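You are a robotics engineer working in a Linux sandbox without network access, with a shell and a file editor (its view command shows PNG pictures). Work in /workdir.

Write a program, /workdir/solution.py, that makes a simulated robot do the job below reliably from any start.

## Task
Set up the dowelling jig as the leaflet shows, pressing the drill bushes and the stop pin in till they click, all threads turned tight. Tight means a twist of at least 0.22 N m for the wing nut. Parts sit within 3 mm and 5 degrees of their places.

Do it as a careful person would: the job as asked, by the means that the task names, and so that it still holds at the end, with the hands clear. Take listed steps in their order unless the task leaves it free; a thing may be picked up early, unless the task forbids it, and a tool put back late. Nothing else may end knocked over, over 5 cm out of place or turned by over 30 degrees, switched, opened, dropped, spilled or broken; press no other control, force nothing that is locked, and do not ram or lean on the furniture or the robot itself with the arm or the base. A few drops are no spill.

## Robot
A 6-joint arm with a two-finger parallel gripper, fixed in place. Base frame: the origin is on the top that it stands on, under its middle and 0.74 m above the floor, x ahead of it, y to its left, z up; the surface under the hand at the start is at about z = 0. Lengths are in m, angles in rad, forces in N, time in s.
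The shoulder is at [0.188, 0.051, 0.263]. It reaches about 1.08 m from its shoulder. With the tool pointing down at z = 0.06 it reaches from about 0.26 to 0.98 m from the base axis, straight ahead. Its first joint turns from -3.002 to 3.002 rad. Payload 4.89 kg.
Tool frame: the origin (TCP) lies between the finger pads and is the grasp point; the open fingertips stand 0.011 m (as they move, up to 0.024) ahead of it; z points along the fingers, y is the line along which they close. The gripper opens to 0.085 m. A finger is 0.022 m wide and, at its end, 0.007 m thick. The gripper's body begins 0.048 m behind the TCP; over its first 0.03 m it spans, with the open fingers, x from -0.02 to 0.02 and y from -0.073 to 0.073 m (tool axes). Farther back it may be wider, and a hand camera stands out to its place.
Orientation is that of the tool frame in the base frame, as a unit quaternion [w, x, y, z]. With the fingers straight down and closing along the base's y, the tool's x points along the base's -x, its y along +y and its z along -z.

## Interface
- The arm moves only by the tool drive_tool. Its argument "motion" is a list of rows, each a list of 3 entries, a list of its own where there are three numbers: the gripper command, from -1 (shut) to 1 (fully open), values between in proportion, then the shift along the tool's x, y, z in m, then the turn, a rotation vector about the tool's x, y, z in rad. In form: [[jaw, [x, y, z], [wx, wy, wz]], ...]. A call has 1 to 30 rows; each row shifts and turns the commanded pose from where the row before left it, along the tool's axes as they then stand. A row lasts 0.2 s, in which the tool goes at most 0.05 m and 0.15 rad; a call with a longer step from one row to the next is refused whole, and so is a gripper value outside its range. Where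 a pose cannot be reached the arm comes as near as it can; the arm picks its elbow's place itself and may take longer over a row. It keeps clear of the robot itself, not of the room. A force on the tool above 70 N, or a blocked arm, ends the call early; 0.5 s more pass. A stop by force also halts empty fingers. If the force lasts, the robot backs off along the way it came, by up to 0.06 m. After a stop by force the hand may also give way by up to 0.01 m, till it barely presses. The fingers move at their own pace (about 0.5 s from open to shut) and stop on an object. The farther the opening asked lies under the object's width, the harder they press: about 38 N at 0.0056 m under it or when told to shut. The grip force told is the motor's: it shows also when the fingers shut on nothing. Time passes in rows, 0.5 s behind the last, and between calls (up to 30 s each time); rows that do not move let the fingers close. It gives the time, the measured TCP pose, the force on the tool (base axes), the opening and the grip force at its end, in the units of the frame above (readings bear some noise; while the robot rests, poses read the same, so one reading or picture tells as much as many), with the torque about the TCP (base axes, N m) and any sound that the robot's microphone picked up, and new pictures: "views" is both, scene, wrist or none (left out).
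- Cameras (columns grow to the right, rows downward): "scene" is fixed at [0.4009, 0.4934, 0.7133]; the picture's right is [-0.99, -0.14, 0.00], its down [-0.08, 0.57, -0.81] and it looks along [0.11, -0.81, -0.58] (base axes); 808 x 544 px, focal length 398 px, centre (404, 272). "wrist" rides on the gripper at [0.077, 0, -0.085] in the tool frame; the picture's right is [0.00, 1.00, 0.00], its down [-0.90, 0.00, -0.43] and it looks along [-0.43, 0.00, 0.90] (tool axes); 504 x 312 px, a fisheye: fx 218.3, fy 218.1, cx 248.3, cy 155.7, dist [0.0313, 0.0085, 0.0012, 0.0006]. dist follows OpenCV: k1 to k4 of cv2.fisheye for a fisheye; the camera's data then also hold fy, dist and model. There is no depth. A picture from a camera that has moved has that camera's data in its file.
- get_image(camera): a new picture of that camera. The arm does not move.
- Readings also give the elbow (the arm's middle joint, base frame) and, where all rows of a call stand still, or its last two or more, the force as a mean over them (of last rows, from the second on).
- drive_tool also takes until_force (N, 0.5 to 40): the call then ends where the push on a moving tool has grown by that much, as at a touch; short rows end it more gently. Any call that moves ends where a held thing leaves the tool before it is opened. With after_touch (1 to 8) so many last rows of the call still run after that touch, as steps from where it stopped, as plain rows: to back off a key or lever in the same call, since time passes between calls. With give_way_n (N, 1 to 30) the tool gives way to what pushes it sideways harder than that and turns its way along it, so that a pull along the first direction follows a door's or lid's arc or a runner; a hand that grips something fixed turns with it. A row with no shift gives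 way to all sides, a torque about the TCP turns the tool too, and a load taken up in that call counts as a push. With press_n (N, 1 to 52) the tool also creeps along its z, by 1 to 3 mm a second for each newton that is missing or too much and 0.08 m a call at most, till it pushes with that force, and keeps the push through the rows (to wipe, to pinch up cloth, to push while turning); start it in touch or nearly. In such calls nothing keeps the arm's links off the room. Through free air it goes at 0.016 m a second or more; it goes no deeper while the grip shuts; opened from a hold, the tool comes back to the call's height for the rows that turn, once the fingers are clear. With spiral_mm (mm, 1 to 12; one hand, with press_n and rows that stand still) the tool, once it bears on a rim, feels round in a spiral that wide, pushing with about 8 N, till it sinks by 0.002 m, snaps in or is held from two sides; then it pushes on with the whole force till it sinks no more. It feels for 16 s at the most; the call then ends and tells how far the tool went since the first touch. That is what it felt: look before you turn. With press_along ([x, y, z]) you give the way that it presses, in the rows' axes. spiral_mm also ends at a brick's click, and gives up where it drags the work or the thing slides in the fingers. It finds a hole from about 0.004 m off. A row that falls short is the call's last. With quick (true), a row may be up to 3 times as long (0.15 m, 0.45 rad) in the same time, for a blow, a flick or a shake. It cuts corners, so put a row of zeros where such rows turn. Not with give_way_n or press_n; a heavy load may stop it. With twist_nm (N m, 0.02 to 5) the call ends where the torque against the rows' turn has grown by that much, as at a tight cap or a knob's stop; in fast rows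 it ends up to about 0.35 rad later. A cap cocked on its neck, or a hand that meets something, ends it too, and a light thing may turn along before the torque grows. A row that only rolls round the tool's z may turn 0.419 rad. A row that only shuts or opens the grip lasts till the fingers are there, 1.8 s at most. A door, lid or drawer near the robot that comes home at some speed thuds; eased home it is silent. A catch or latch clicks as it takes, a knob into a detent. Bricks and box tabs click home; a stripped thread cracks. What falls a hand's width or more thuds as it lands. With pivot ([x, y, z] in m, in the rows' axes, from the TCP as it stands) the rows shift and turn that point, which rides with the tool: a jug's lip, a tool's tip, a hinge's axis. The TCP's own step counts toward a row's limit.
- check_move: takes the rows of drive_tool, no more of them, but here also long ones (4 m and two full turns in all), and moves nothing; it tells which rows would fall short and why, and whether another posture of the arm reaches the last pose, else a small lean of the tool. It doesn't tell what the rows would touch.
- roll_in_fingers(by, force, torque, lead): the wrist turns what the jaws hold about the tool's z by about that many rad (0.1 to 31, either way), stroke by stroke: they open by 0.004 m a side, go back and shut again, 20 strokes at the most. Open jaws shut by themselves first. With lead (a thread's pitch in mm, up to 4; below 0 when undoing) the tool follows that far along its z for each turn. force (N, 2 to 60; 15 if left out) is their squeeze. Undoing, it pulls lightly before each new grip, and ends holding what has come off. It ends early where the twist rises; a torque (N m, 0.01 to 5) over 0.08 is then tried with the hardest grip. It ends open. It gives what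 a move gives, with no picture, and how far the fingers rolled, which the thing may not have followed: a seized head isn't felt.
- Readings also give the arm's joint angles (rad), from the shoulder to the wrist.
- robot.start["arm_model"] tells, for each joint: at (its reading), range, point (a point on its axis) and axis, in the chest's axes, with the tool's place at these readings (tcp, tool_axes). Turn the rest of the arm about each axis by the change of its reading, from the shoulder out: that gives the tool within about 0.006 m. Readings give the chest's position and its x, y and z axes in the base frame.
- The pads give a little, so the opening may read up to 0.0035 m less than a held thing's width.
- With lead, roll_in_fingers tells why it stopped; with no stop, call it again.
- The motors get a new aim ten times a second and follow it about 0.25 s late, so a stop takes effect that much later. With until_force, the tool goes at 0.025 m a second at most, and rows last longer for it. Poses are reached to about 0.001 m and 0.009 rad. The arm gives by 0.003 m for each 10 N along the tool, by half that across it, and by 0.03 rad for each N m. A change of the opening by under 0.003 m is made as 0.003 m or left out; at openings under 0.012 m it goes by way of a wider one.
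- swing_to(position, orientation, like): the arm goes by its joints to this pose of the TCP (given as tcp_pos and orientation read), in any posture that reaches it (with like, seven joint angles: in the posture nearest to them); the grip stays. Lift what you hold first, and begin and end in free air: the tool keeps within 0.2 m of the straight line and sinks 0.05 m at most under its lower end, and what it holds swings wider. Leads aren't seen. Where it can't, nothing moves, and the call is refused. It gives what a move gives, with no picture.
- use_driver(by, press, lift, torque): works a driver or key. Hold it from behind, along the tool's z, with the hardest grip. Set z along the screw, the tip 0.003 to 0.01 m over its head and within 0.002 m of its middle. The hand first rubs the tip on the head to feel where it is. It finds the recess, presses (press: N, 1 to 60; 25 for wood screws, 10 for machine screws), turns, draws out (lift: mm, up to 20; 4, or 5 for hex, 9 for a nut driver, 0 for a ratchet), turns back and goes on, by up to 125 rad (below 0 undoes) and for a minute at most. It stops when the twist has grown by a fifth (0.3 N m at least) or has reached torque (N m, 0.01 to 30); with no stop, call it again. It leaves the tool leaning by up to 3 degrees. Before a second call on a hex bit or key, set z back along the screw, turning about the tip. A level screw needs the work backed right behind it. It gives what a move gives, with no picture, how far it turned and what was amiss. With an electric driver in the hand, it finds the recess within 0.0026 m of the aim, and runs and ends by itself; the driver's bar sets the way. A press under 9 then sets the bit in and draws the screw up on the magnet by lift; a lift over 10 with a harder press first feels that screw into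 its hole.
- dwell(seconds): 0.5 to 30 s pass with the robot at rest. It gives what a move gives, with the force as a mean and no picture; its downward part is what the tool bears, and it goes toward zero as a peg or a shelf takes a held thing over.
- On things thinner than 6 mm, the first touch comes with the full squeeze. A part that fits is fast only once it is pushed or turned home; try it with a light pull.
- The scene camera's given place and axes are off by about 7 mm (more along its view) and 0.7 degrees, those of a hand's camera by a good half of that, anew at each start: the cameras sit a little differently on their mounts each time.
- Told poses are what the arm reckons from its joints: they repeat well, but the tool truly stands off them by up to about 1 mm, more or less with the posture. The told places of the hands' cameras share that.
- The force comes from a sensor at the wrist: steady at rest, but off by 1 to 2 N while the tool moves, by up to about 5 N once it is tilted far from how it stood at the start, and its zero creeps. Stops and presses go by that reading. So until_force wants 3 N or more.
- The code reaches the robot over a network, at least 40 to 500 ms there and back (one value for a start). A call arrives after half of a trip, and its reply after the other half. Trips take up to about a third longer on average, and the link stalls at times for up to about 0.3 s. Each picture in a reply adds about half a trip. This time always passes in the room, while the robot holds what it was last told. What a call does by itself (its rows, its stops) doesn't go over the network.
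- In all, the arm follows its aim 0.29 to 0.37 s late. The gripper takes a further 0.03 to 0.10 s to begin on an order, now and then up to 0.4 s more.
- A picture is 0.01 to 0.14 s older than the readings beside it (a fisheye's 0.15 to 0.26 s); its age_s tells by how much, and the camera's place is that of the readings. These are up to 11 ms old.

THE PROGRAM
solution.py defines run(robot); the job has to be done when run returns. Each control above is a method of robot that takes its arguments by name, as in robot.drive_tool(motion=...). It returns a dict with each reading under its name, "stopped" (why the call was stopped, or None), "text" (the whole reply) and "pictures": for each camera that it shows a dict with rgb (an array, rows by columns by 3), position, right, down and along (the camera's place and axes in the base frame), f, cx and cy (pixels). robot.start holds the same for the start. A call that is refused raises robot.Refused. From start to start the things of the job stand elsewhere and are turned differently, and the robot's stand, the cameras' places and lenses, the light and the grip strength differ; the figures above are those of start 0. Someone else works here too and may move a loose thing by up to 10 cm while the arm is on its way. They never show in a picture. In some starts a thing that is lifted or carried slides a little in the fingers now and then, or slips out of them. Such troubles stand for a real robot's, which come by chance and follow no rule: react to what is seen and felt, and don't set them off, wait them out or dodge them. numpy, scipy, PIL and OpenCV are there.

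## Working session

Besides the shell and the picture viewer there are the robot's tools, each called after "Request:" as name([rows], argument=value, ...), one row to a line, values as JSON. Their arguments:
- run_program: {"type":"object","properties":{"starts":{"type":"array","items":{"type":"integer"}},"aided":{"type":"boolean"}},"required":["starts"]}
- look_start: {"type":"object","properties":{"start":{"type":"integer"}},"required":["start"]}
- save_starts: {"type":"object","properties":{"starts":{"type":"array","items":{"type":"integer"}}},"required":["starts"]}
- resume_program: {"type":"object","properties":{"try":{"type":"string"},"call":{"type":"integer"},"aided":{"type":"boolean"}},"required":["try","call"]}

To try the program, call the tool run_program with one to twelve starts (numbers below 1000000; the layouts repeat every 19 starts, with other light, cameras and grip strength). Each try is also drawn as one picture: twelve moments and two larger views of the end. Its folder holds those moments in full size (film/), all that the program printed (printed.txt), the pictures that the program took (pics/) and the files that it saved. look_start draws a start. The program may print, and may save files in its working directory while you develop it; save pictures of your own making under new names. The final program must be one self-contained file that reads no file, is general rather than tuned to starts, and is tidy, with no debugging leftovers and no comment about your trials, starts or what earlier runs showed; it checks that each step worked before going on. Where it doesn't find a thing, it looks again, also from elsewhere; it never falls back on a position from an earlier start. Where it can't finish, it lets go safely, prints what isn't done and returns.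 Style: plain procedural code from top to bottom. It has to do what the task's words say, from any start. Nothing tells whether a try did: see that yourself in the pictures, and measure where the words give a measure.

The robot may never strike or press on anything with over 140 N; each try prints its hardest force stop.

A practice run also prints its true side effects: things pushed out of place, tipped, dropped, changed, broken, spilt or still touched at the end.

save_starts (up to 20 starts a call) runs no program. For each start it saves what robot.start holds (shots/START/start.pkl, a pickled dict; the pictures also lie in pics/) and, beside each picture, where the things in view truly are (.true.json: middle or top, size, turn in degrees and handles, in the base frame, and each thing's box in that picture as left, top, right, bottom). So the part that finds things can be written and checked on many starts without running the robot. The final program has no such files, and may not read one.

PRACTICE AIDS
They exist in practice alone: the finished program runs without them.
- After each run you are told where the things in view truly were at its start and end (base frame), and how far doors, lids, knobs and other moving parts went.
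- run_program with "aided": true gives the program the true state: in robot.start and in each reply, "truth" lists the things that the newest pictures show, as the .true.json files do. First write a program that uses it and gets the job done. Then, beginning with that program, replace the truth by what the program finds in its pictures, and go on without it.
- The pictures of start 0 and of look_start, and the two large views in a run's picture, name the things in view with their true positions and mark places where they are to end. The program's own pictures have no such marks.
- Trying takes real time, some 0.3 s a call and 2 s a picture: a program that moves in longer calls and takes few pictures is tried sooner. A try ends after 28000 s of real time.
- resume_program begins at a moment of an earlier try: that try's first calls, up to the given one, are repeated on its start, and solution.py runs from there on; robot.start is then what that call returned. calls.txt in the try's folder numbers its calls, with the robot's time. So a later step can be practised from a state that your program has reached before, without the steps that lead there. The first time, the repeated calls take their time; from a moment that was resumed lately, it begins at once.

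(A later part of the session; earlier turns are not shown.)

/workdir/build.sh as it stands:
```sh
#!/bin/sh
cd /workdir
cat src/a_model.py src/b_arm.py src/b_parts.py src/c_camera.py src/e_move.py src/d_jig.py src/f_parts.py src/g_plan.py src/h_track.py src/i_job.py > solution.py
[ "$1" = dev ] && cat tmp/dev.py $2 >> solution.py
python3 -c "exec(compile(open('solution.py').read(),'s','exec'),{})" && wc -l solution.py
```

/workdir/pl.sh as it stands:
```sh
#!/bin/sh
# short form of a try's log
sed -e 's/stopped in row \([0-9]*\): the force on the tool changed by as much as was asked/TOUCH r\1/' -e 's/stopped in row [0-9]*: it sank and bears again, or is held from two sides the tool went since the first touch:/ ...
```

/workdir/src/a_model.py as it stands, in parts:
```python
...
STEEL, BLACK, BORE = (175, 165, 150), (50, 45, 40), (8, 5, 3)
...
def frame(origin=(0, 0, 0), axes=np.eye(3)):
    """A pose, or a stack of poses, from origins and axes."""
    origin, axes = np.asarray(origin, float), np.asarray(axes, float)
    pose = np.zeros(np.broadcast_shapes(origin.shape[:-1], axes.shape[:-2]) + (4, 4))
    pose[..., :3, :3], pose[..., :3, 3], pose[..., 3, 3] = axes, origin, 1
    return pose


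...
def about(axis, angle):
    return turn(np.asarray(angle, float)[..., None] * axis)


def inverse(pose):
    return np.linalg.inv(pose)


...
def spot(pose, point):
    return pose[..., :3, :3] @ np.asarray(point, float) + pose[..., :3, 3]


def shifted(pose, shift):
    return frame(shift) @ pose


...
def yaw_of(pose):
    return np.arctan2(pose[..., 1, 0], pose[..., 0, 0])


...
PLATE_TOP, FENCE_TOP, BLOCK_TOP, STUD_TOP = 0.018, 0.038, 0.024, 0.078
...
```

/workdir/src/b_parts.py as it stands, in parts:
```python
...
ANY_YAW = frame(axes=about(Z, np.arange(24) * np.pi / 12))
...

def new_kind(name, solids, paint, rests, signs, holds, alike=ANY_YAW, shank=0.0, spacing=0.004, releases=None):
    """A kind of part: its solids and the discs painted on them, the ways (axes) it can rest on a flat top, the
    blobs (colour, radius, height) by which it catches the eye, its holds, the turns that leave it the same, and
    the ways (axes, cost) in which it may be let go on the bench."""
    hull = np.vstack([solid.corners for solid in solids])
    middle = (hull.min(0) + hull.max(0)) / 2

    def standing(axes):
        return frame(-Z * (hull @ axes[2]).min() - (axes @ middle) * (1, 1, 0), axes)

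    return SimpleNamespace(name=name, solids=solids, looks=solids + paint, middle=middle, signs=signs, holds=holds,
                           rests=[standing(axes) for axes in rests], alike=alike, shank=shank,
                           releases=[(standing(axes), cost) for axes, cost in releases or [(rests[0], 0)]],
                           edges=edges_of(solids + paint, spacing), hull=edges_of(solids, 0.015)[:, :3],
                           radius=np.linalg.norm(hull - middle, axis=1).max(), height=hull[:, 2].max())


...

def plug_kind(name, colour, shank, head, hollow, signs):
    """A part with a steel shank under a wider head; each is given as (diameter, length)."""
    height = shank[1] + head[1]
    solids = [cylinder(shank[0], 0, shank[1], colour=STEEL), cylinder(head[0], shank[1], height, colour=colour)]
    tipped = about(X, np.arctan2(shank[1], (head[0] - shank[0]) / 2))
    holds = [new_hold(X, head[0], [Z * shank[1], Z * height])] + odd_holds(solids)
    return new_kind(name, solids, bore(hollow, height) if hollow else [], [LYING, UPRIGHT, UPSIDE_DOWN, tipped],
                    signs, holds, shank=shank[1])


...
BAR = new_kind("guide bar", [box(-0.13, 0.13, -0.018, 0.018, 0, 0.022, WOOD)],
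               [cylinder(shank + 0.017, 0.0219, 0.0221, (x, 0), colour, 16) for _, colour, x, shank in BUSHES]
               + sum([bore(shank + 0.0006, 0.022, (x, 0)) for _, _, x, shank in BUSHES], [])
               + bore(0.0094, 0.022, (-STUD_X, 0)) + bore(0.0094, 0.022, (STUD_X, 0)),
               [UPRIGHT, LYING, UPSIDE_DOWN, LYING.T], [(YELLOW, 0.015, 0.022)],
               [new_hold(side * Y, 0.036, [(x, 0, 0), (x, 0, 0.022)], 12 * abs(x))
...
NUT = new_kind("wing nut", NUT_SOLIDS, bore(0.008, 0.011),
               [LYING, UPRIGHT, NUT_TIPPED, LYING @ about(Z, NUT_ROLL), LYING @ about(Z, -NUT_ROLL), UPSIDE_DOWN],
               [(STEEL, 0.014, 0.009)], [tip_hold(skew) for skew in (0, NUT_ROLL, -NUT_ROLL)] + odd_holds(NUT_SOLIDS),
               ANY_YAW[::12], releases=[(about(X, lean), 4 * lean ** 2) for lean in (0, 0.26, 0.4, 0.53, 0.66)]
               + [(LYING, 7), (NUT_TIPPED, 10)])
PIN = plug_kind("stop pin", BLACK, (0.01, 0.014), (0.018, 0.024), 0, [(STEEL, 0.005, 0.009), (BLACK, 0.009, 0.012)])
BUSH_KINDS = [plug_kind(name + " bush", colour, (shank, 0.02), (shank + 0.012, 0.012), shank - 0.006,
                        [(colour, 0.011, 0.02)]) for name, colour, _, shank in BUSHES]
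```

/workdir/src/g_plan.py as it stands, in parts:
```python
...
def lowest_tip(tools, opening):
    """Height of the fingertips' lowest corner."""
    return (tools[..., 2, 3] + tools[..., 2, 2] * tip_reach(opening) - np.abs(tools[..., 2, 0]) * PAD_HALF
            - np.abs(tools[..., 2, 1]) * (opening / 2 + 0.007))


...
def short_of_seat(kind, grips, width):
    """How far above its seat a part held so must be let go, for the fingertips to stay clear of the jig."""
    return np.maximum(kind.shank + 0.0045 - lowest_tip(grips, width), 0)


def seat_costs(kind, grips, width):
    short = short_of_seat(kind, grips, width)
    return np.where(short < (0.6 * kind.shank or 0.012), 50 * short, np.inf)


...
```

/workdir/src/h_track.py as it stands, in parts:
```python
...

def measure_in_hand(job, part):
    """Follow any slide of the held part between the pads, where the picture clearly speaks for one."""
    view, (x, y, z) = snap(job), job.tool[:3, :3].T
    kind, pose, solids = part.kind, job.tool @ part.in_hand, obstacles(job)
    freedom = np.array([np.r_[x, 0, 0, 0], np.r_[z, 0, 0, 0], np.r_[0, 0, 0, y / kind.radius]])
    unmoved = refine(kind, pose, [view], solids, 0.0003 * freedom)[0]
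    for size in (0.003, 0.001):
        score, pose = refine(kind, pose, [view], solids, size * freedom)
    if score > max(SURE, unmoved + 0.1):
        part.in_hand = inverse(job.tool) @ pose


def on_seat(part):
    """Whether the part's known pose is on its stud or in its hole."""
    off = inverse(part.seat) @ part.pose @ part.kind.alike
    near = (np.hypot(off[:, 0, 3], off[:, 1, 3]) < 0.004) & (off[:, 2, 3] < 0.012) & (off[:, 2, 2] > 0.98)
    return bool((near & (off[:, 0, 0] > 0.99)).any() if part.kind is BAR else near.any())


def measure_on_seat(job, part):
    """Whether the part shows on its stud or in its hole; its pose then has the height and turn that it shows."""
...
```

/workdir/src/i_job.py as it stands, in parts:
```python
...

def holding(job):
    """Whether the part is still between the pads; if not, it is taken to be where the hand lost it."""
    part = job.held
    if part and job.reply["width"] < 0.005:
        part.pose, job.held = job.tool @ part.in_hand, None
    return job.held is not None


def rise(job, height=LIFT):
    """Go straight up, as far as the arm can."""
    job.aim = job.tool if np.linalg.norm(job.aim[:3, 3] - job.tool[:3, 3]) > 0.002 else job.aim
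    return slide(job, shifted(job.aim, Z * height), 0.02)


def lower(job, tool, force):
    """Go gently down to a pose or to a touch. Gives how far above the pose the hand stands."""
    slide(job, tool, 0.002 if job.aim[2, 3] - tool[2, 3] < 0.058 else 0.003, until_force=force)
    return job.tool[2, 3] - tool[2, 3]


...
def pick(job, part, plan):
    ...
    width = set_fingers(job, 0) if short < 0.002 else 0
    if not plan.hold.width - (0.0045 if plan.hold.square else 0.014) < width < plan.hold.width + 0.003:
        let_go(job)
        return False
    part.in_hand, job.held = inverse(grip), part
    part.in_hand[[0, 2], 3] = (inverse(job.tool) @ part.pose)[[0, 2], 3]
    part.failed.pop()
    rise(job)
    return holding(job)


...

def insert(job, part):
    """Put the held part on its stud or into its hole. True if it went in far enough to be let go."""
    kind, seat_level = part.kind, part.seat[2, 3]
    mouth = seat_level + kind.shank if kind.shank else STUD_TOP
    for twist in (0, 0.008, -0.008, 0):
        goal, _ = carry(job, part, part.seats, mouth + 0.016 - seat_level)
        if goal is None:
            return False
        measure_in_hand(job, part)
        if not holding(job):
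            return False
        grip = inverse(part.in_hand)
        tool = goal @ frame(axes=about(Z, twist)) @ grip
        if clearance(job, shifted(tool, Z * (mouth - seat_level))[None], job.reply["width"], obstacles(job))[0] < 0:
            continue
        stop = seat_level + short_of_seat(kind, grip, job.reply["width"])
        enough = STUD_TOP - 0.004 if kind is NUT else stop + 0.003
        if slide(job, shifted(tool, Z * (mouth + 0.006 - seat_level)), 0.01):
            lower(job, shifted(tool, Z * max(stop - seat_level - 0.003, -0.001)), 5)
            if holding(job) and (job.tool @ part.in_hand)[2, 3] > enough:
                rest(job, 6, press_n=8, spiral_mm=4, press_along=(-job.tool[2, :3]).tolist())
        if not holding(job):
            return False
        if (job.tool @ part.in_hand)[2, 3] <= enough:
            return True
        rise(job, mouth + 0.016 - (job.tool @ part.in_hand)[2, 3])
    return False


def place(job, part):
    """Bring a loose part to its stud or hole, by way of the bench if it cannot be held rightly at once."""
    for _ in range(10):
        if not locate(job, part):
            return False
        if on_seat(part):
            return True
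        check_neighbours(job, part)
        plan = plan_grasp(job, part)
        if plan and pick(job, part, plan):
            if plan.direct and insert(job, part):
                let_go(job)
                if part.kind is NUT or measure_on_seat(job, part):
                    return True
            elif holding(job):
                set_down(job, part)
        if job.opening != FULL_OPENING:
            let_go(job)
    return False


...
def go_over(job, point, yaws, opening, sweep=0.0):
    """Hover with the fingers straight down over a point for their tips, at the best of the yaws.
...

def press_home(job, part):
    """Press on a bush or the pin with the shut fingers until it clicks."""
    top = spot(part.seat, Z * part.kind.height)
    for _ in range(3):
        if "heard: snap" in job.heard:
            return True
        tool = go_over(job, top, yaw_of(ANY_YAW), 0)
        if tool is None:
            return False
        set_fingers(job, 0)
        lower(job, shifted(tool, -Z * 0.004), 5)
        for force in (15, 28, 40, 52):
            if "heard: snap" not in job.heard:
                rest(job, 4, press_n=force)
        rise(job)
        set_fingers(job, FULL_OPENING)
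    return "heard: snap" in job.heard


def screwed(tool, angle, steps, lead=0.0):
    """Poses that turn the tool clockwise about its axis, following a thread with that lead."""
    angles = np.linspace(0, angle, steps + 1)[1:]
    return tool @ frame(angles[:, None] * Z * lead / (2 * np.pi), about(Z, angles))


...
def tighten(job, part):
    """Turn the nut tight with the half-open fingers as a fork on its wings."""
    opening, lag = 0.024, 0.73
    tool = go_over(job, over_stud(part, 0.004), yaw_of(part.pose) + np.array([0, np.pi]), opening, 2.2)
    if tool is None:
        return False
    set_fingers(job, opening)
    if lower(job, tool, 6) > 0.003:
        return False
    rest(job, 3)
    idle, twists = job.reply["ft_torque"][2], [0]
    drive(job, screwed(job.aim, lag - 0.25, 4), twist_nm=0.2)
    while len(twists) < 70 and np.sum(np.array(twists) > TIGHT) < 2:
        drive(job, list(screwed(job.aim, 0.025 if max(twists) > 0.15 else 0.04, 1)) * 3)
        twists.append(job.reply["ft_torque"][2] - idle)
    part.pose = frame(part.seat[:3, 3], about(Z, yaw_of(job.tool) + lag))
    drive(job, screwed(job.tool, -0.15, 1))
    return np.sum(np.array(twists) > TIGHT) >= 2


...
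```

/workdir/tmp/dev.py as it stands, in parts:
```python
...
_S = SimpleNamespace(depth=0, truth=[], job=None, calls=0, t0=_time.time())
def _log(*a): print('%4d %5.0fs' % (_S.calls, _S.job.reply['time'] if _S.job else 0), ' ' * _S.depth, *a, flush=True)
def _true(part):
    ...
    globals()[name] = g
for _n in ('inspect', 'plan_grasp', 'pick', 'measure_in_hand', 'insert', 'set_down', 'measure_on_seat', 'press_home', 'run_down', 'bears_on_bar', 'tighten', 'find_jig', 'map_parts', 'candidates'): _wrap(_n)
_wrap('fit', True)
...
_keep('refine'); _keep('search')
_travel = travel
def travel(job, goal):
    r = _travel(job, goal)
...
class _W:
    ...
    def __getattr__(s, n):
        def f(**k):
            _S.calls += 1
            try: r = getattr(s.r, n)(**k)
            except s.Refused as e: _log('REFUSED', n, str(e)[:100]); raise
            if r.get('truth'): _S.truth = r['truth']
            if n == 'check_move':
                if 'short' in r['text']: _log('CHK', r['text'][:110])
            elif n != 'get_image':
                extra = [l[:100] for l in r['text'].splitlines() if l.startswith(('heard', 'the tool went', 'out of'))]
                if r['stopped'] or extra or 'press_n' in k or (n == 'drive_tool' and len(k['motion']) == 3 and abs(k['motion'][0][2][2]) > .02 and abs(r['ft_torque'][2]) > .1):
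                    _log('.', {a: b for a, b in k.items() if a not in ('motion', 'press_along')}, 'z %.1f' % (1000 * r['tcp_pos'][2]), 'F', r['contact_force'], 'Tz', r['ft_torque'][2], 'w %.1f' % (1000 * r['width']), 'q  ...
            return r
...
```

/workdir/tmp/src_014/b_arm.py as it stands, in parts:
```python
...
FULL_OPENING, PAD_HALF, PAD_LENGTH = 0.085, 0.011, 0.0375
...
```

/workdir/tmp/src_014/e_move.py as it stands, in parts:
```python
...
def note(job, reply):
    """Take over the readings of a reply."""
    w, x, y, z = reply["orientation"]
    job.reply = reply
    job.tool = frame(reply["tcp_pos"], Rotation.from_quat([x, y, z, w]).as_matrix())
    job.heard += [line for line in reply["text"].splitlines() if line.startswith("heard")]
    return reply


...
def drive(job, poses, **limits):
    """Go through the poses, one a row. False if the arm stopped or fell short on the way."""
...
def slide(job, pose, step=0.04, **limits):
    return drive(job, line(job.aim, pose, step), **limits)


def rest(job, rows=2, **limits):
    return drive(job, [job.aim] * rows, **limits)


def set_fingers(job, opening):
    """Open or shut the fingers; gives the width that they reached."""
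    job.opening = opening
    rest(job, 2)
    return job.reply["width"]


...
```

View /workdir/tmp/a.png

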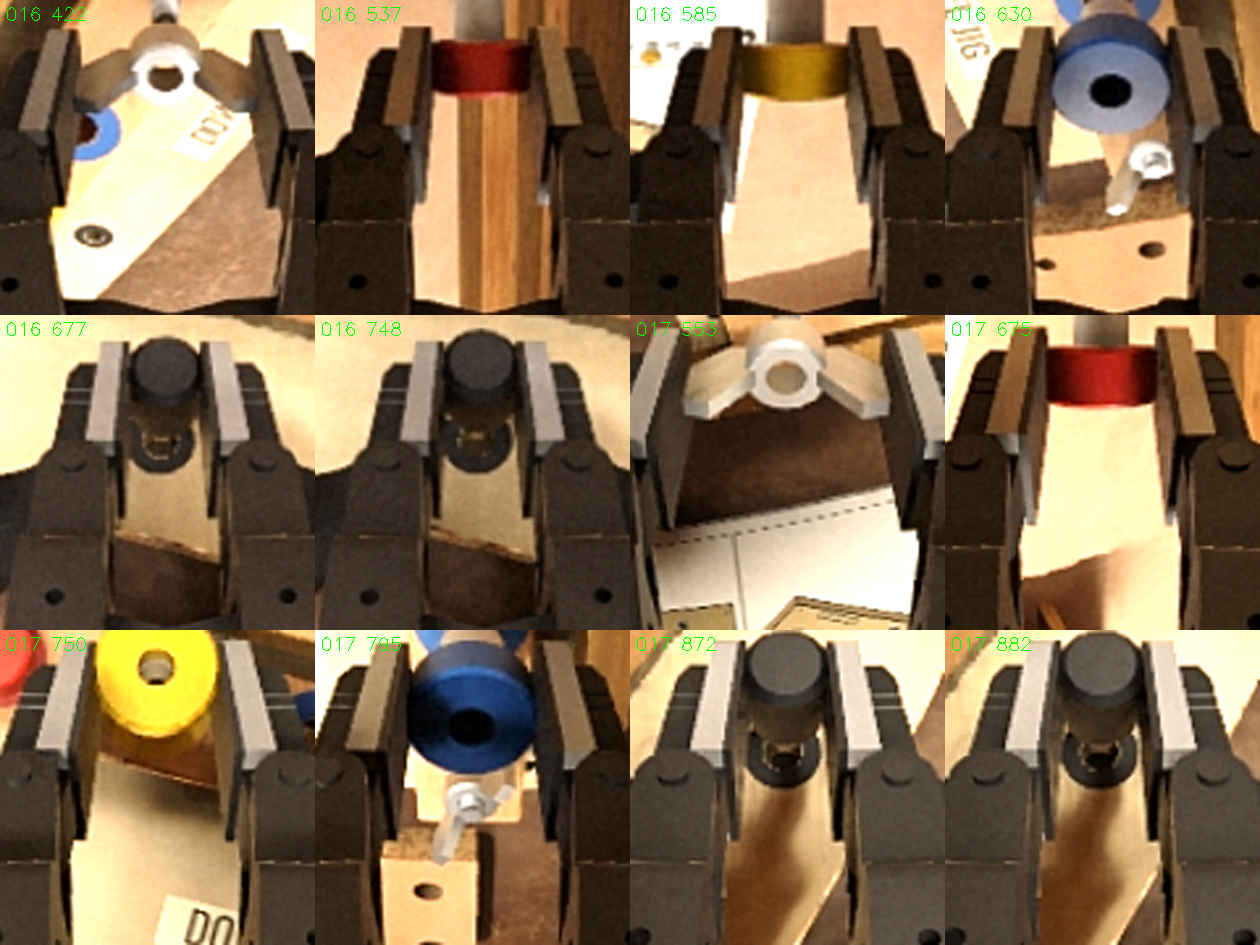

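```bash
cd /workdir
python3 - <<'E'
p='/workdir/src/b_parts.py'; s=open(p).read()
s=s.replace("def new_kind(name, solids, paint, rests, signs, holds, alike=ANY_YAW, shank=0.0, spacing=0.004, releases=None):","def new_kind(name, solids, paint, rests, signs, holds, alike=ANY_YAW, shank=0.0, proud=0.0, spacing=0.004,\n             releases=None):")
s=s.replace("alike=alike, shank=shank,\n","alike=alike, shank=shank, proud=proud,\n")
s=s.replace('''def plug_kind(name, colour, shank, head, hollow, signs):
    """A part with a steel shank under a wider head; each is given as (diameter, length)."""''','''def plug_kind(name, colour, shank, head, hollow, proud, signs):
    """A part with a steel shank under a wider head, each (diameter, length), that stands proud until it clicks."""''')
s=s.replace("signs, holds, shank=shank[1])","signs, holds, shank=shank[1], proud=proud)")
s=s.replace('''(0.018, 0.024), 0, [(STEEL, 0.005, 0.009), (BLACK, 0.009, 0.012)])''','''(0.018, 0.024), 0, 0.005,
                [(STEEL, 0.005, 0.009), (BLACK, 0.009, 0.012)])''')
s=s.replace("shank - 0.006,\n","shank - 0.006, 0.0015,\n")
s=s.replace("(shank + 0.012, 0.012), shank - 0.006, 0.0015","(shank + 0.012, 0.012), shank - 0.006, 0.0015")
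s=s.replace("ANY_YAW[::12], releases=","ANY_YAW[::12], proud=0.007, releases=")
open(p,'w').write(s)

p='/workdir/src/g_plan.py'; s=open(p).read()
s=s.replace('''    """How far above its seat a part held so must be let go, for the fingertips to stay clear of the jig."""
    return np.maximum(kind.shank + 0.0045 - lowest_tip(grips, width), 0)''','''    """How far above its seat a part held so is let go, for the fingertips to stay clear of the jig."""
    return np.maximum(kind.shank + 0.0045 - lowest_tip(grips, width), kind.proud)''')
s=s.replace("(0.6 * kind.shank or 0.012), 50 * short,","(0.6 * kind.shank or 0.0075), 50 * short,")
open(p,'w').write(s)

p='/workdir/src/h_track.py'; s=open(p).read()
a=s.index('def measure_in_hand'); b=s.index('def on_seat')
s=s[:a]+s[b:]
open(p,'w').write(s)

p='/workdir/src/e_move.py'; s=open(p).read()
s=s.replace('''    job.heard +=''','''    if job.held and (reply["width"] < 0.005 or "left the tool" in (reply["stopped"] or "")):
        job.held.pose, job.held = job.tool @ job.held.in_hand, None
    job.heard +=''')
s=s.replace('''    """Take over the readings of a reply."""''','''    """Take over the readings of a reply. A part that has left the hand is taken to be where the hand lost it."""''')
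open(p,'w').write(s)

p='/workdir/src/i_job.py'; s=open(p).read()
a=s.index('def holding'); b=s.index('def rise')
s=s[:a]+s[b:]
s=s.replace("    return holding(job)\n","    return job.held is part\n").replace("holding(job)","job.held")
a=s.index('def insert'); b=s.index('def place')
s=s[:a]+'''def insert(job, part):
    """Put the held part on its stud or into its hole. True if it went in far enough to be let go."""
    kind, grip = part.kind, inverse(part.in_hand)
    mouth = kind.shank or STUD_TOP - part.seat[2, 3]
    short = short_of_seat(kind, grip, job.reply["width"])
    goal, _ = carry(job, part, part.seats, mouth + 0.016)
    if goal is None:
        return False
    for twist, spiral in ((0, 4), (0.007, 6), (-0.007, 6))[:3 if kind is BAR else 2]:
        tool = goal @ frame(axes=about(Z, twist)) @ grip
        if slide(job, shifted(tool, Z * (mouth + 0.008)), 0.01):
            left = lower(job, shifted(tool, Z * (short - 0.002)), 5) - 0.002
            if job.held and left > 0.003:
                rest(job, 6, press_n=8, spiral_mm=spiral, press_along=(-job.tool[2, :3]).tolist())
        if not job.held or job.tool[2, 3] - tool[2, 3] < short + 0.003:
            return job.held is part
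        rise(job, tool[2, 3] + mouth + 0.016 - job.tool[2, 3])
    return False


'''+s[b:]
s=s.replace("if part.kind is NUT or measure_on_seat(job, part):","if part.kind.proud or measure_on_seat(job, part):")
a=s.index('def press_home'); b=s.index('def screwed')
s=s[:a]+'''def press_home(job, part):
    """Feel with the shut fingers that a bush or the pin stands in its hole, and press on it until it clicks."""
    tool = go_over(job, spot(part.seat, Z * part.kind.height), yaw_of(ANY_YAW), 0)
    if tool is None:
        return False
    set_fingers(job, 0)
    proud = lower(job, shifted(tool, -Z * 0.003), 4) - 0.003
    stands = bool(job.reply["stopped"]) and proud < part.kind.proud + 0.3 * part.kind.shank
    for force in (15, 28, 40, 52, 52):
        if stands and "heard: snap" not in job.heard:
            rest(job, 4, press_n=force)
    rise(job)
    set_fingers(job, FULL_OPENING)
    if stands:
        part.pose = part.seat
    return stands and "heard: snap" in job.heard


'''+s[b:]
s=s.replace('''    drive(job, screwed(job.aim, lag - 0.25, 4), twist_nm=0.2)
''','''    drive(job, screwed(job.aim, lag - 0.15, 5), twist_nm=0.2)
    for _ in range(5):
        drive(job, screwed(job.aim, 0.6, 30), twist_nm=0.33)
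        if "torque" in (job.reply["stopped"] or ""):
            break
''')
open(p,'w').write(s)

p='/workdir/tmp/dev.py'; s=open(p).read()
s=s.replace("'measure_in_hand', 'insert'","'insert'")
s=s.replace("_travel = travel\n",'''_carry = carry
def carry(job, part, goals, height):
    r = _carry(job, part, goals, height)
    if job.held and _S.truth:
        job.robot.r.get_image and job.robot.get_image(camera='wrist'); _log('carried', r[0] is not None, _true(part))
    else: _log('carried', r[0] is not None, 'held', job.held is not None)
    return r
_travel = travel
''')
s=s.replace("abs(k['motion'][0][2][2]) > .02 and abs(r['ft_torque'][2]) > .1","abs(k['motion'][0][2][2]) > .02")
open(p,'w').write(s)
E
grep -n "proud" src/*.py | head -20; ./build.sh dev
```

```text
src/b_parts.py:45:def new_kind(name, solids, paint, rests, signs, holds, alike=ANY_YAW, shank=0.0, proud=0.0, spacing=0.004,
src/b_parts.py:57:                           rests=[standing(axes) for axes in rests], alike=alike, shank=shank, proud=proud,
src/b_parts.py:87:def plug_kind(name, colour, shank, head, hollow, proud, signs):
src/b_parts.py:88:    """A part with a steel shank under a wider head, each (diameter, length), that stands proud until it clicks."""
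src/b_parts.py:94:                    signs, holds, shank=shank[1], proud=proud)
src/b_parts.py:113:               ANY_YAW[::12], proud=0.007, releases=[(about(X, lean), 4 * lean ** 2) for lean in (0, 0.26, 0.4, 0.53, 0.66)]
src/g_plan.py:41:    return np.maximum(kind.shank + 0.0045 - lowest_tip(grips, width), kind.proud)
src/i_job.py:118:                if part.kind.proud or measure_on_seat(job, part):
src/i_job.py:153:    proud = lower(job, shifted(tool, -Z * 0.003), 4) - 0.003
src/i_job.py:154:    stands = bool(job.reply["stopped"]) and proud < part.kind.proud + 0.3 * part.kind.shank
1570 solution.py
```

```bash
cd /workdir; sed -i 's/proud < part.kind.proud + 0.3 \* part.kind.shank/proud < 0.0105/' src/i_job.py; ./build.sh dev
```

```text
1570 solution.py
```

Request:
run_program(starts=[8,17,1,2], aided=true)

```text
start 8: the program ran to its end; ended at 719 s after 450 calls; force stops 0; side effects: none; picture: runs/018_start8/film.png
truly, at the start (base frame, m): jig riser middle [0.394, 0.073, 0.012], turned 168.0 degrees; jig riser middle [0.295, -0.212, 0.012], turned 77.0 degrees; guide bar middle [0.439, -0.368, 0.011], turned -81.0 degrees; red drill bush middle [0.683, -0.348, 0.012], turned 19.0 degrees; yellow drill bush middle [0.792, -0.397, 0.02], turned -178.0 degrees; blue drill bush middle [0.724, -0.556, 0.016], turned -55.0 degrees; stop pin middle [0.746, -0.487, 0.009], turned 45.0 degrees; wing nut middle [0.246, -0.117, 0.009], turned 53.0 degrees; wing nut middle [0.407, -0.009, 0.009], turned -77.0 degrees; layout dye tin middle [0.721, 0.195, 0.568], turned -43.0 degrees; jig leaflet middle [0.738, 0.027, 0.133], turned -33.0 degrees
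truly, at the end (base frame, m): jig riser middle [0.551, -0.356, 0.012], turned 122.0 degrees; jig riser middle [0.525, -0.098, 0.03], turned 94.0 degrees; guide bar middle [0.439, -0.368, 0.011], turned -81.0 degrees; red drill bush middle [0.683, -0.348, 0.012], turned 19.0 degrees; yellow drill bush middle [0.792, -0.397, 0.02], turned -178.0 degrees; blue drill bush middle [0.724, -0.556, 0.016], turned -55.0 degrees; stop pin middle [0.746, -0.487, 0.009], turned 45.0 degrees; wing nut middle [0.246, -0.117, 0.009], turned 53.0 degrees; wing nut middle [0.407, -0.009, 0.009], turned -77.0 degrees; jig leaflet middle [0.738, 0.027, 0.133], turned -33.0 degrees
.2   72.4] tilt 0 | err [ 0.6  0.5 -0.6] true tilt 0 sc 0.4
 351   561s    carried True J[  90.1 -140.3   71.7] tilt 0 | err [ 0.8  0.2 -0.3] true tilt 0
 353   563s    . {'until_force': 4} z 25.7 F [0.0, -0.1, 0.8] Tz 0.0 w 26.8 q 2.03 stopped in row 12: the force on the tool changed by as much as was asked
 356   572s   set_down riser None J[  90.2 -140.3   12. ] tilt 0 | err [-0.2  0.1 -0. ] true tilt 0 
 366   582s   inspect riser True J[  90.3 -140.6   12. ] tilt 0 | err [-0.3 -0.1 -0. ] true tilt 0 sc 0.51
 366   582s   plan_grasp riser direct False hold 0 tilt 0/0 open 12  
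 377   603s   pick riser True J[  90. -141.   72.] tilt 0 | err [ 0.2 -0.2  0. ] true tilt 0 sc 0.48
 382   606s    carried True J[  90.4 -139.6   71.9] tilt 0 | err [-0.6  0.4 -0.1] true tilt 0
 384   608s    . {'until_force': 4} z 26.0 F [0.4, 0.3, 0.7] Tz 0.01 w 27.5 q 2.03 stopped in row 12: the force on the tool changed by as much as was asked
 387   617s   set_down riser None J[  89.8 -139.6   11.9] tilt 0 | err [ 0.  -0.1 -0.1] true tilt 0 
 397   631s   inspect riser True J[  89.9 -139.3   12. ] tilt 0 | err [ 0.3 -0.  -0. ] true tilt 0 sc 0.39
 397   631s   plan_grasp riser direct False hold 0 tilt 0/0 open 12  
 408   654s   pick riser True J[  89.8 -139.4   71.9] tilt 0 | err [ 0.2  0.1 -0.1] true tilt 0 sc 0.41
 413   656s    carried True J[  89.1 -140.1   71.8] tilt 0 | err [ 0.2  0.1 -0.2] true tilt 0
 415   658s    . {'until_force': 4} z 25.9 F [0.6, -0.1, 1.1] Tz 0.0 w 27.5 q 2.04 stopped in row 12: the force on the tool changed by as much as was asked
 418   667s   set_down riser None J[  90.1 -140.1   11.8] tilt 0 | err [-0.1  0.3 -0.2] true tilt 0 
 428   681s   inspect riser True J[  90.4 -140.4   12. ] tilt 0 | err [-0.1 -0.1  0. ] true tilt 0 sc 0.38
 428   681s   plan_grasp riser direct False hold 0 tilt 0/0 open 12  
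 439   704s   pick riser True J[  89.9 -140.4   72.1] tilt 0 | err [0.5 0.2 0.1] true tilt 0 sc 0.43
 444   707s    carried True J[  90.1 -140.4   72. ] tilt 0 | err [-0.4  0.1  0. ] true tilt 0
 446   709s    . {'until_force': 4} z 26.8 F [-0.1, 0.3, 1.0] Tz 0.0 w 27.3 q 2.03 stopped in row 12: the force on the tool changed by as much as was asked
 449   718s   set_down riser None J[  89.9 -140.1   12.3] tilt 0 | err [-0.3  0.4  0.3] true tilt 0 
 449   718s  fit riser False J[  89.9 -140.1   12.3] tilt 0 | err [-0.3  0.4  0.3] true tilt 0 
Not done: riser, guide bar, wing nut, wing nut, red bush, yellow bush, blue bush, stop pin.
real 725 s

start 17: the program ran to its end; ended at 1353 s after 836 calls; force stops 0; side effects: none; picture: runs/018_start17/film.png
truly, at the start (base frame, m): jig riser middle [0.394, -0.754, 0.012], turned 169.0 degrees; jig riser middle [0.426, -0.812, 0.012], turned 90.0 degrees; guide bar middle [0.353, -0.503, 0.011], turned -44.0 degrees; red drill bush middle [-0.057, -0.407, 0.012], turned 59.0 degrees; yellow drill bush middle [0.342, -0.348, 0.013], turned 49.0 degrees; blue drill bush middle [0.095, -0.233, 0.016], turned -153.0 degrees; stop pin middle [0.127, -0.592, 0.009], turned 104.0 degrees; wing nut middle [0.352, -0.421, 0.009], turned -69.0 degrees; wing nut middle [0.488, -0.464, 0.009], turned 159.0 degrees
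truly, at the end (base frame, m): jig riser middle [0.324, -0.68, 0.03], turned 156.0 degrees; jig riser middle [0.168, -0.525, 0.03], turned 73.0 degrees; guide bar middle [0.247, -0.603, 0.053], turned 135.0 degrees; red drill bush middle [0.281, -0.637, 0.06], turned -15.0 degrees; yellow drill bush middle [0.247, -0.603, 0.06], turned 91.0 degrees; blue drill bush middle [0.213, -0.569, 0.06], turned 13.0 degrees; stop pin middle [0.329, -0.605, 0.024], turned 42.0 degrees; wing nut middle [0.324, -0.68, 0.075], turned 3.0 degrees; wing nut middle [0.169, -0.525, 0.075], turned -128.0 degrees; jig leaflet middle [0.153, -0.859, 0.133], turned 123.0 degrees
3, 0.2] Tz 0.02 w 38.0 q 0.95 stopped in row 21: the force on the tool changed by as much as was asked
 760  1237s   set_down stop pin None J[ 93.7 107.1   9.3] tilt 90 | err [1.2 0.6 0.3] true tilt 90 
 770  1249s   inspect stop pin True J[ 94.1 107.7   9. ] tilt 90 | err [0.4 0.5 0. ] true tilt 90 sc 0.46
 770  1249s   plan_grasp stop pin direct False hold 5 tilt 6/84 open 12  
 779  1260s    . {'until_force': 5} z 23.8 F [-0.9, 0.5, 0.6] Tz 0.0 w 52.5 q 0.99 stopped in row 19: the force on the tool changed by as much as was asked
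 782  1270s   pick stop pin True J[ 94.  107.7  68.7] tilt 90 | err [ 0.5  0.4 -0.3] true tilt 90 sc 0.48
 789  1276s    carried True J[  -0.1 -230.2   68.8] tilt 90 | err [-0.3  0.3 -0.2] true tilt 89
 791  1277s    . {'until_force': 4} z 25.7 F [-0.8, 0.5, -0.2] Tz 0.0 w 38.0 q 1.15 stopped in row 12: the force on the tool changed by as much as was asked
 794  1285s   set_down stop pin None J[  -0.4 -230.1    8.9] tilt 90 | err [-0.2  0.1 -0.1] true tilt 90 
 804  1294s   inspect stop pin True J[  -0.5 -230.5    9. ] tilt 90 | err [ 0.3  0.3 -0. ] true tilt 90 sc 0.45
 804  1294s   plan_grasp stop pin direct True hold 0 tilt 45/45 open 12  
 813  1306s    . {'until_force': 5} z 24.4 F [1.2, 0.4, 0.2] Tz 0.2 w 30.0 q -0.02 stopped in row 19: the force on the tool changed by as much as was asked
 816  1314s   pick stop pin True J[  -0.1 -230.3   68.9] tilt 90 | err [-0.2  0.4 -0.1] true tilt 90 sc 0.47
 821  1321s    carried True J[-59.7 -32.9  53.3] tilt 0 | err [ 0.6 -0.5 -0.7] true tilt 1
 823  1322s    . {'until_force': 5} z 54.5 F [1.4, 0.6, -0.9] Tz 0.1 w 17.5 q 2.43 stopped in row 8: the force on the tool changed by as much as was asked
 824  1325s    . {'press_n': 8, 'spiral_mm': 4} z 46.9 F [1.5, -0.5, 1.0] Tz 0.12 w 17.5 q 2.44 stopped in row 6: it sank and bears again, or is held from two sides the tool went since the first touch: [0.0003, 0.0007, -0.0043]
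 824  1330s   insert stop pin True J[-60.1 -33.3  27.6] tilt 1 | err [ 0.2 -0.5 -0.4] true tilt 0 
 832  1342s    . {'until_force': 4} z 71.0 F [-1.1, 0.2, 0.2] Tz 0.0 w 0.0 q 0.48 stopped in row 20: the force on the tool changed by as much as was asked
 833  1347s    . {'press_n': 15} z 67.5 F [-2.4, 2.4, 10.3] Tz 0.01 w 0.0 q 0.48  heard: snap
 835  1352s   press_home stop pin True J[-60. -33.  23.] tilt 0 | err [-0.1  0.4 -1. ] true tilt 1 
 835  1352s  fit stop pin True J[-60. -33.  23.] tilt 0 | err [-0.1  0.4 -1. ] true tilt 1 
The jig is set up.
real 1330 s

start 1: the program ran to its end; ended at 1140 s after 729 calls; force stops 0; side effects: none; picture: runs/018_start1/film.png
truly, at the start (base frame, m): jig riser middle [0.811, -0.352, 0.012], turned 19.0 degrees; jig riser middle [0.676, -0.279, 0.012], turned -152.0 degrees; guide bar middle [0.707, -0.184, 0.011], turned -46.0 degrees; red drill bush middle [0.365, 0.012, 0.012], turned 153.0 degrees; yellow drill bush middle [0.348, -0.204, 0.013], turned -52.0 degrees; blue drill bush middle [0.289, -0.139, 0.016], turned -154.0 degrees; stop pin middle [0.493, -0.014, 0.009], turned 19.0 degrees; wing nut middle [0.928, -0.459, 0.009], turned -172.0 degrees; wing nut middle [0.707, -0.462, 0.009], turned -68.0 degrees; jig leaflet middle [0.295, -0.363, 0.133], turned 132.0 degrees; layout dye tin middle [0.411, -0.69, 0.568], turned 137.0 degrees
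truly, at the end (base frame, m): jig riser middle [0.451, -0.242, 0.03], turned 29.0 degrees; guide bar middle [0.529, -0.319, 0.053], turned 135.0 degrees; red drill bush middle [0.365, 0.012, 0.012], turned 153.0 degrees; yellow drill bush middle [0.348, -0.204, 0.013], turned -52.0 degrees; blue drill bush middle [0.289, -0.139, 0.016], turned -154.0 degrees; stop pin middle [0.493, -0.014, 0.009], turned 19.0 degrees; wing nut middle [0.607, -0.397, 0.075], turned -175.0 degrees; jig leaflet middle [0.295, -0.363, 0.133], turned 132.0 degrees
pick red bush False J[350.3 -94.   12. ] tilt 90 | err [-0.8 -0.5 -0. ] true tilt 90 sc 0.57
 628  1026s   inspect red bush True J[350.  -94.1  12. ] tilt 90 | err [-0.5 -0.6 -0. ] true tilt 90 sc 0.55
 628  1026s   plan_grasp red bush direct True hold 0 tilt 45/45 open 12  
 637  1034s    . {'until_force': 5} z 31.3 F [-2.8, 1.5, -0.4] Tz -0.06 w 36.5 q 0.02 stopped in row 17: the force on the tool changed by as much as was asked
 640  1042s   pick red bush False J[350.2 -94.1  12. ] tilt 90 | err [-0.6 -0.5 -0. ] true tilt 90 sc 0.55
 650  1050s   inspect red bush True J[350.1 -93.9  12. ] tilt 90 | err [-0.7 -0.7 -0. ] true tilt 90 sc 0.56
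 650  1050s   plan_grasp red bush direct True hold 0 tilt 45/45 open 12  
 659  1058s    . {'until_force': 5} z 31.3 F [-2.6, 1.6, -0.3] Tz -0.04 w 36.5 q 0.01 stopped in row 17: the force on the tool changed by as much as was asked
 662  1066s   pick red bush False J[350.2 -94.1  12. ] tilt 90 | err [-0.7 -0.5 -0. ] true tilt 90 sc 0.56
 672  1074s   inspect red bush True J[350.3 -93.9  12. ] tilt 90 | err [-0.9 -0.5 -0. ] true tilt 90 sc 0.56
 672  1074s   plan_grasp red bush direct True hold 0 tilt 45/45 open 12  
 681  1082s    . {'until_force': 5} z 31.4 F [-2.2, 1.2, -0.5] Tz -0.07 w 35.8 q 0.02 stopped in row 17: the force on the tool changed by as much as was asked
 684  1090s   pick red bush False J[350.3 -94.   12. ] tilt 90 | err [-0.8 -0.5 -0. ] true tilt 90 sc 0.55
 694  1098s   inspect red bush True J[350.2 -94.2  12. ] tilt 90 | err [-0.6 -0.4 -0. ] true tilt 90 sc 0.56
 694  1098s   plan_grasp red bush direct True hold 0 tilt 45/45 open 12  
 703  1106s    . {'until_force': 5} z 31.3 F [-2.4, 1.9, 0.0] Tz -0.01 w 36.5 q 0.02 stopped in row 17: the force on the tool changed by as much as was asked
 706  1114s   pick red bush False J[350.4 -94.   12. ] tilt 90 | err [-0.8 -0.4 -0. ] true tilt 90 sc 0.56
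 716  1123s   inspect red bush True J[350.1 -94.1  12. ] tilt 90 | err [-0.6 -0.6 -0. ] true tilt 90 sc 0.55
 716  1123s   plan_grasp red bush direct True hold 0 tilt 45/45 open 12  
 725  1131s    . {'until_force': 5} z 31.8 F [-2.5, 1.1, 0.3] Tz -0.08 w 35.8 q 0.01 stopped in row 17: the force on the tool changed by as much as was asked
 728  1139s   pick red bush False J[350.1 -94.   12. ] tilt 90 | err [-0.7 -0.6 -0. ] true tilt 90 sc 0.56
 728  1139s  fit red bush False J[350.1 -94.   12. ] tilt 90 | err [-0.7 -0.6 -0. ] true tilt 90 
Not done: red bush, yellow bush, blue bush, stop pin.
real 1159 s

start 2: the program ran to its end; ended at 1387 s after 696 calls; force stops 0; side effects: none; picture: runs/018_start2/film.png
truly, at the start (base frame, m): jig riser middle [0.526, -0.132, 0.012], turned 171.0 degrees; jig riser middle [0.848, -0.272, 0.012], turned 69.0 degrees; guide bar middle [0.729, -0.159, 0.011], turned 114.0 degrees; red drill bush middle [0.171, -0.211, 0.012], turned 71.0 degrees; yellow drill bush middle [0.332, -0.353, 0.013], turned -103.0 degrees; blue drill bush middle [0.458, -0.376, 0.016], turned 59.0 degrees; stop pin middle [0.248, -0.33, 0.009], turned -80.0 degrees; wing nut middle [0.761, -0.319, 0.009], turned -156.0 degrees; wing nut middle [0.901, -0.216, 0.009], turned -38.0 degrees; jig leaflet middle [0.444, -0.552, 0.133], turned 176.0 degrees
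truly, at the end (base frame, m): jig riser middle [0.66, -0.301, 0.03], turned 168.0 degrees; jig riser middle [0.441, -0.302, 0.03], turned 45.0 degrees; guide bar middle [0.551, -0.302, 0.053], turned 180.0 degrees; red drill bush middle [0.599, -0.302, 0.06], turned 0.0 degrees; yellow drill bush middle [0.551, -0.302, 0.06], turned -29.0 degrees; blue drill bush middle [0.503, -0.301, 0.06], turned 61.0 degrees; stop pin middle [0.61, -0.245, 0.023], turned -132.0 degrees; wing nut middle [0.66, -0.302, 0.075], turned 15.0 degrees; wing nut middle [0.44, -0.302, 0.075], turned -70.0 degrees; jig leaflet middle [0.444, -0.552, 0.133], turned 176.0 degrees
6  1205s   insert blue bush True J[47.5 24.2 63.4] tilt 0 | err [ 0.1 -0.2  0.4] true tilt 0 
 604  1216s    . {'until_force': 4} z 100.6 F [0.3, -0.2, 2.5] Tz 0.0 w 0.0 q -0.07 stopped in row 22: the force on the tool changed by as much as was asked
 605  1222s    . {'press_n': 15} z 100.4 F [1.0, 0.5, 15.5] Tz 0.0 w 0.0 q -0.07 
 606  1224s    . {'press_n': 28} z 99.3 F [-4.9, 2.6, 28.1] Tz 0.0 w 0.0 q -0.07  heard: snap
 608  1229s   press_home blue bush True J[48. 24. 60.] tilt 0 | err [-1.4 -0.   0. ] true tilt 0 
 608  1229s  fit blue bush True J[48. 24. 60.] tilt 0 | err [-1.4 -0.   0. ] true tilt 0 
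 608  1229s  > fit stop pin
 619  1244s   inspect stop pin True J[301.5  51.9   9. ] tilt 90 | err [0.1 0.9 0. ] true tilt 90 sc 0.45
 619  1244s   plan_grasp stop pin direct False hold 0 tilt 0/90 open 12  
 632  1269s   pick stop pin False J[301.3  52.    9. ] tilt 90 | err [96.4 15.8  0. ] true tilt 90 sc 0.47
 634  1269s    . {} z 114.4 F [0.2, 0.5, 1.2] Tz -0.01 w 85.1 q 0.18 
 637  1274s   inspect stop pin False J[301.3  52.    9. ] tilt 90 | err [96.4 15.8  0. ] true tilt 90 sc 0.09
 652  1292s   candidates stop pin 1  
 663  1317s   inspect stop pin True J[397.6  66.9   9. ] tilt 90 | err [-0.   0.8  0. ] true tilt 90 sc 0.5
 663  1317s   plan_grasp stop pin direct True hold 0 tilt 30/60 open 12  
 672  1333s    . {'until_force': 5} z 25.3 F [0.3, -1.4, 2.4] Tz -0.05 w 29.9 q 0.73 stopped in row 19: the force on the tool changed by as much as was asked
 675  1342s   pick stop pin True J[397.6  67.   68.8] tilt 90 | err [ 0.1  1.7 -0.2] true tilt 90 sc 0.48
 681  1353s    carried True J[-59.9 -33.1  53.5] tilt 0 | err [-0.6  0.2  0.5] true tilt 0
 683  1355s    . {'until_force': 5} z 46.3 F [-0.1, -0.9, 0.6] Tz 0.01 w 18.0 q -0.54 stopped in row 10: the force on the tool changed by as much as was asked
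 683  1358s   insert stop pin True J[-59.9 -32.6  28.8] tilt 0 | err [-0.6  0.7 -0.2] true tilt 0 
 691  1373s    . {'until_force': 4} z 71.0 F [0.4, 0.2, 2.1] Tz -0.03 w 0.0 q 0.41 stopped in row 20: the force on the tool changed by as much as was asked
 692  1378s    . {'press_n': 15} z 69.8 F [-0.1, 1.9, 12.5] Tz -0.02 w 0.0 q 0.40 
 693  1380s    . {'press_n': 28} z 65.1 F [-4.8, 5.2, 28.2] Tz -0.03 w 0.0 q 0.40  heard: snap
 695  1386s   press_home stop pin True J[-60. -33.  23.] tilt 0 | err [-0.4  1.1  0. ] true tilt 0 
 695  1386s  fit stop pin True J[-60. -33.  23.] tilt 0 | err [-0.4  1.1  0. ] true tilt 0 
The jig is set up.
real 1381 s
```

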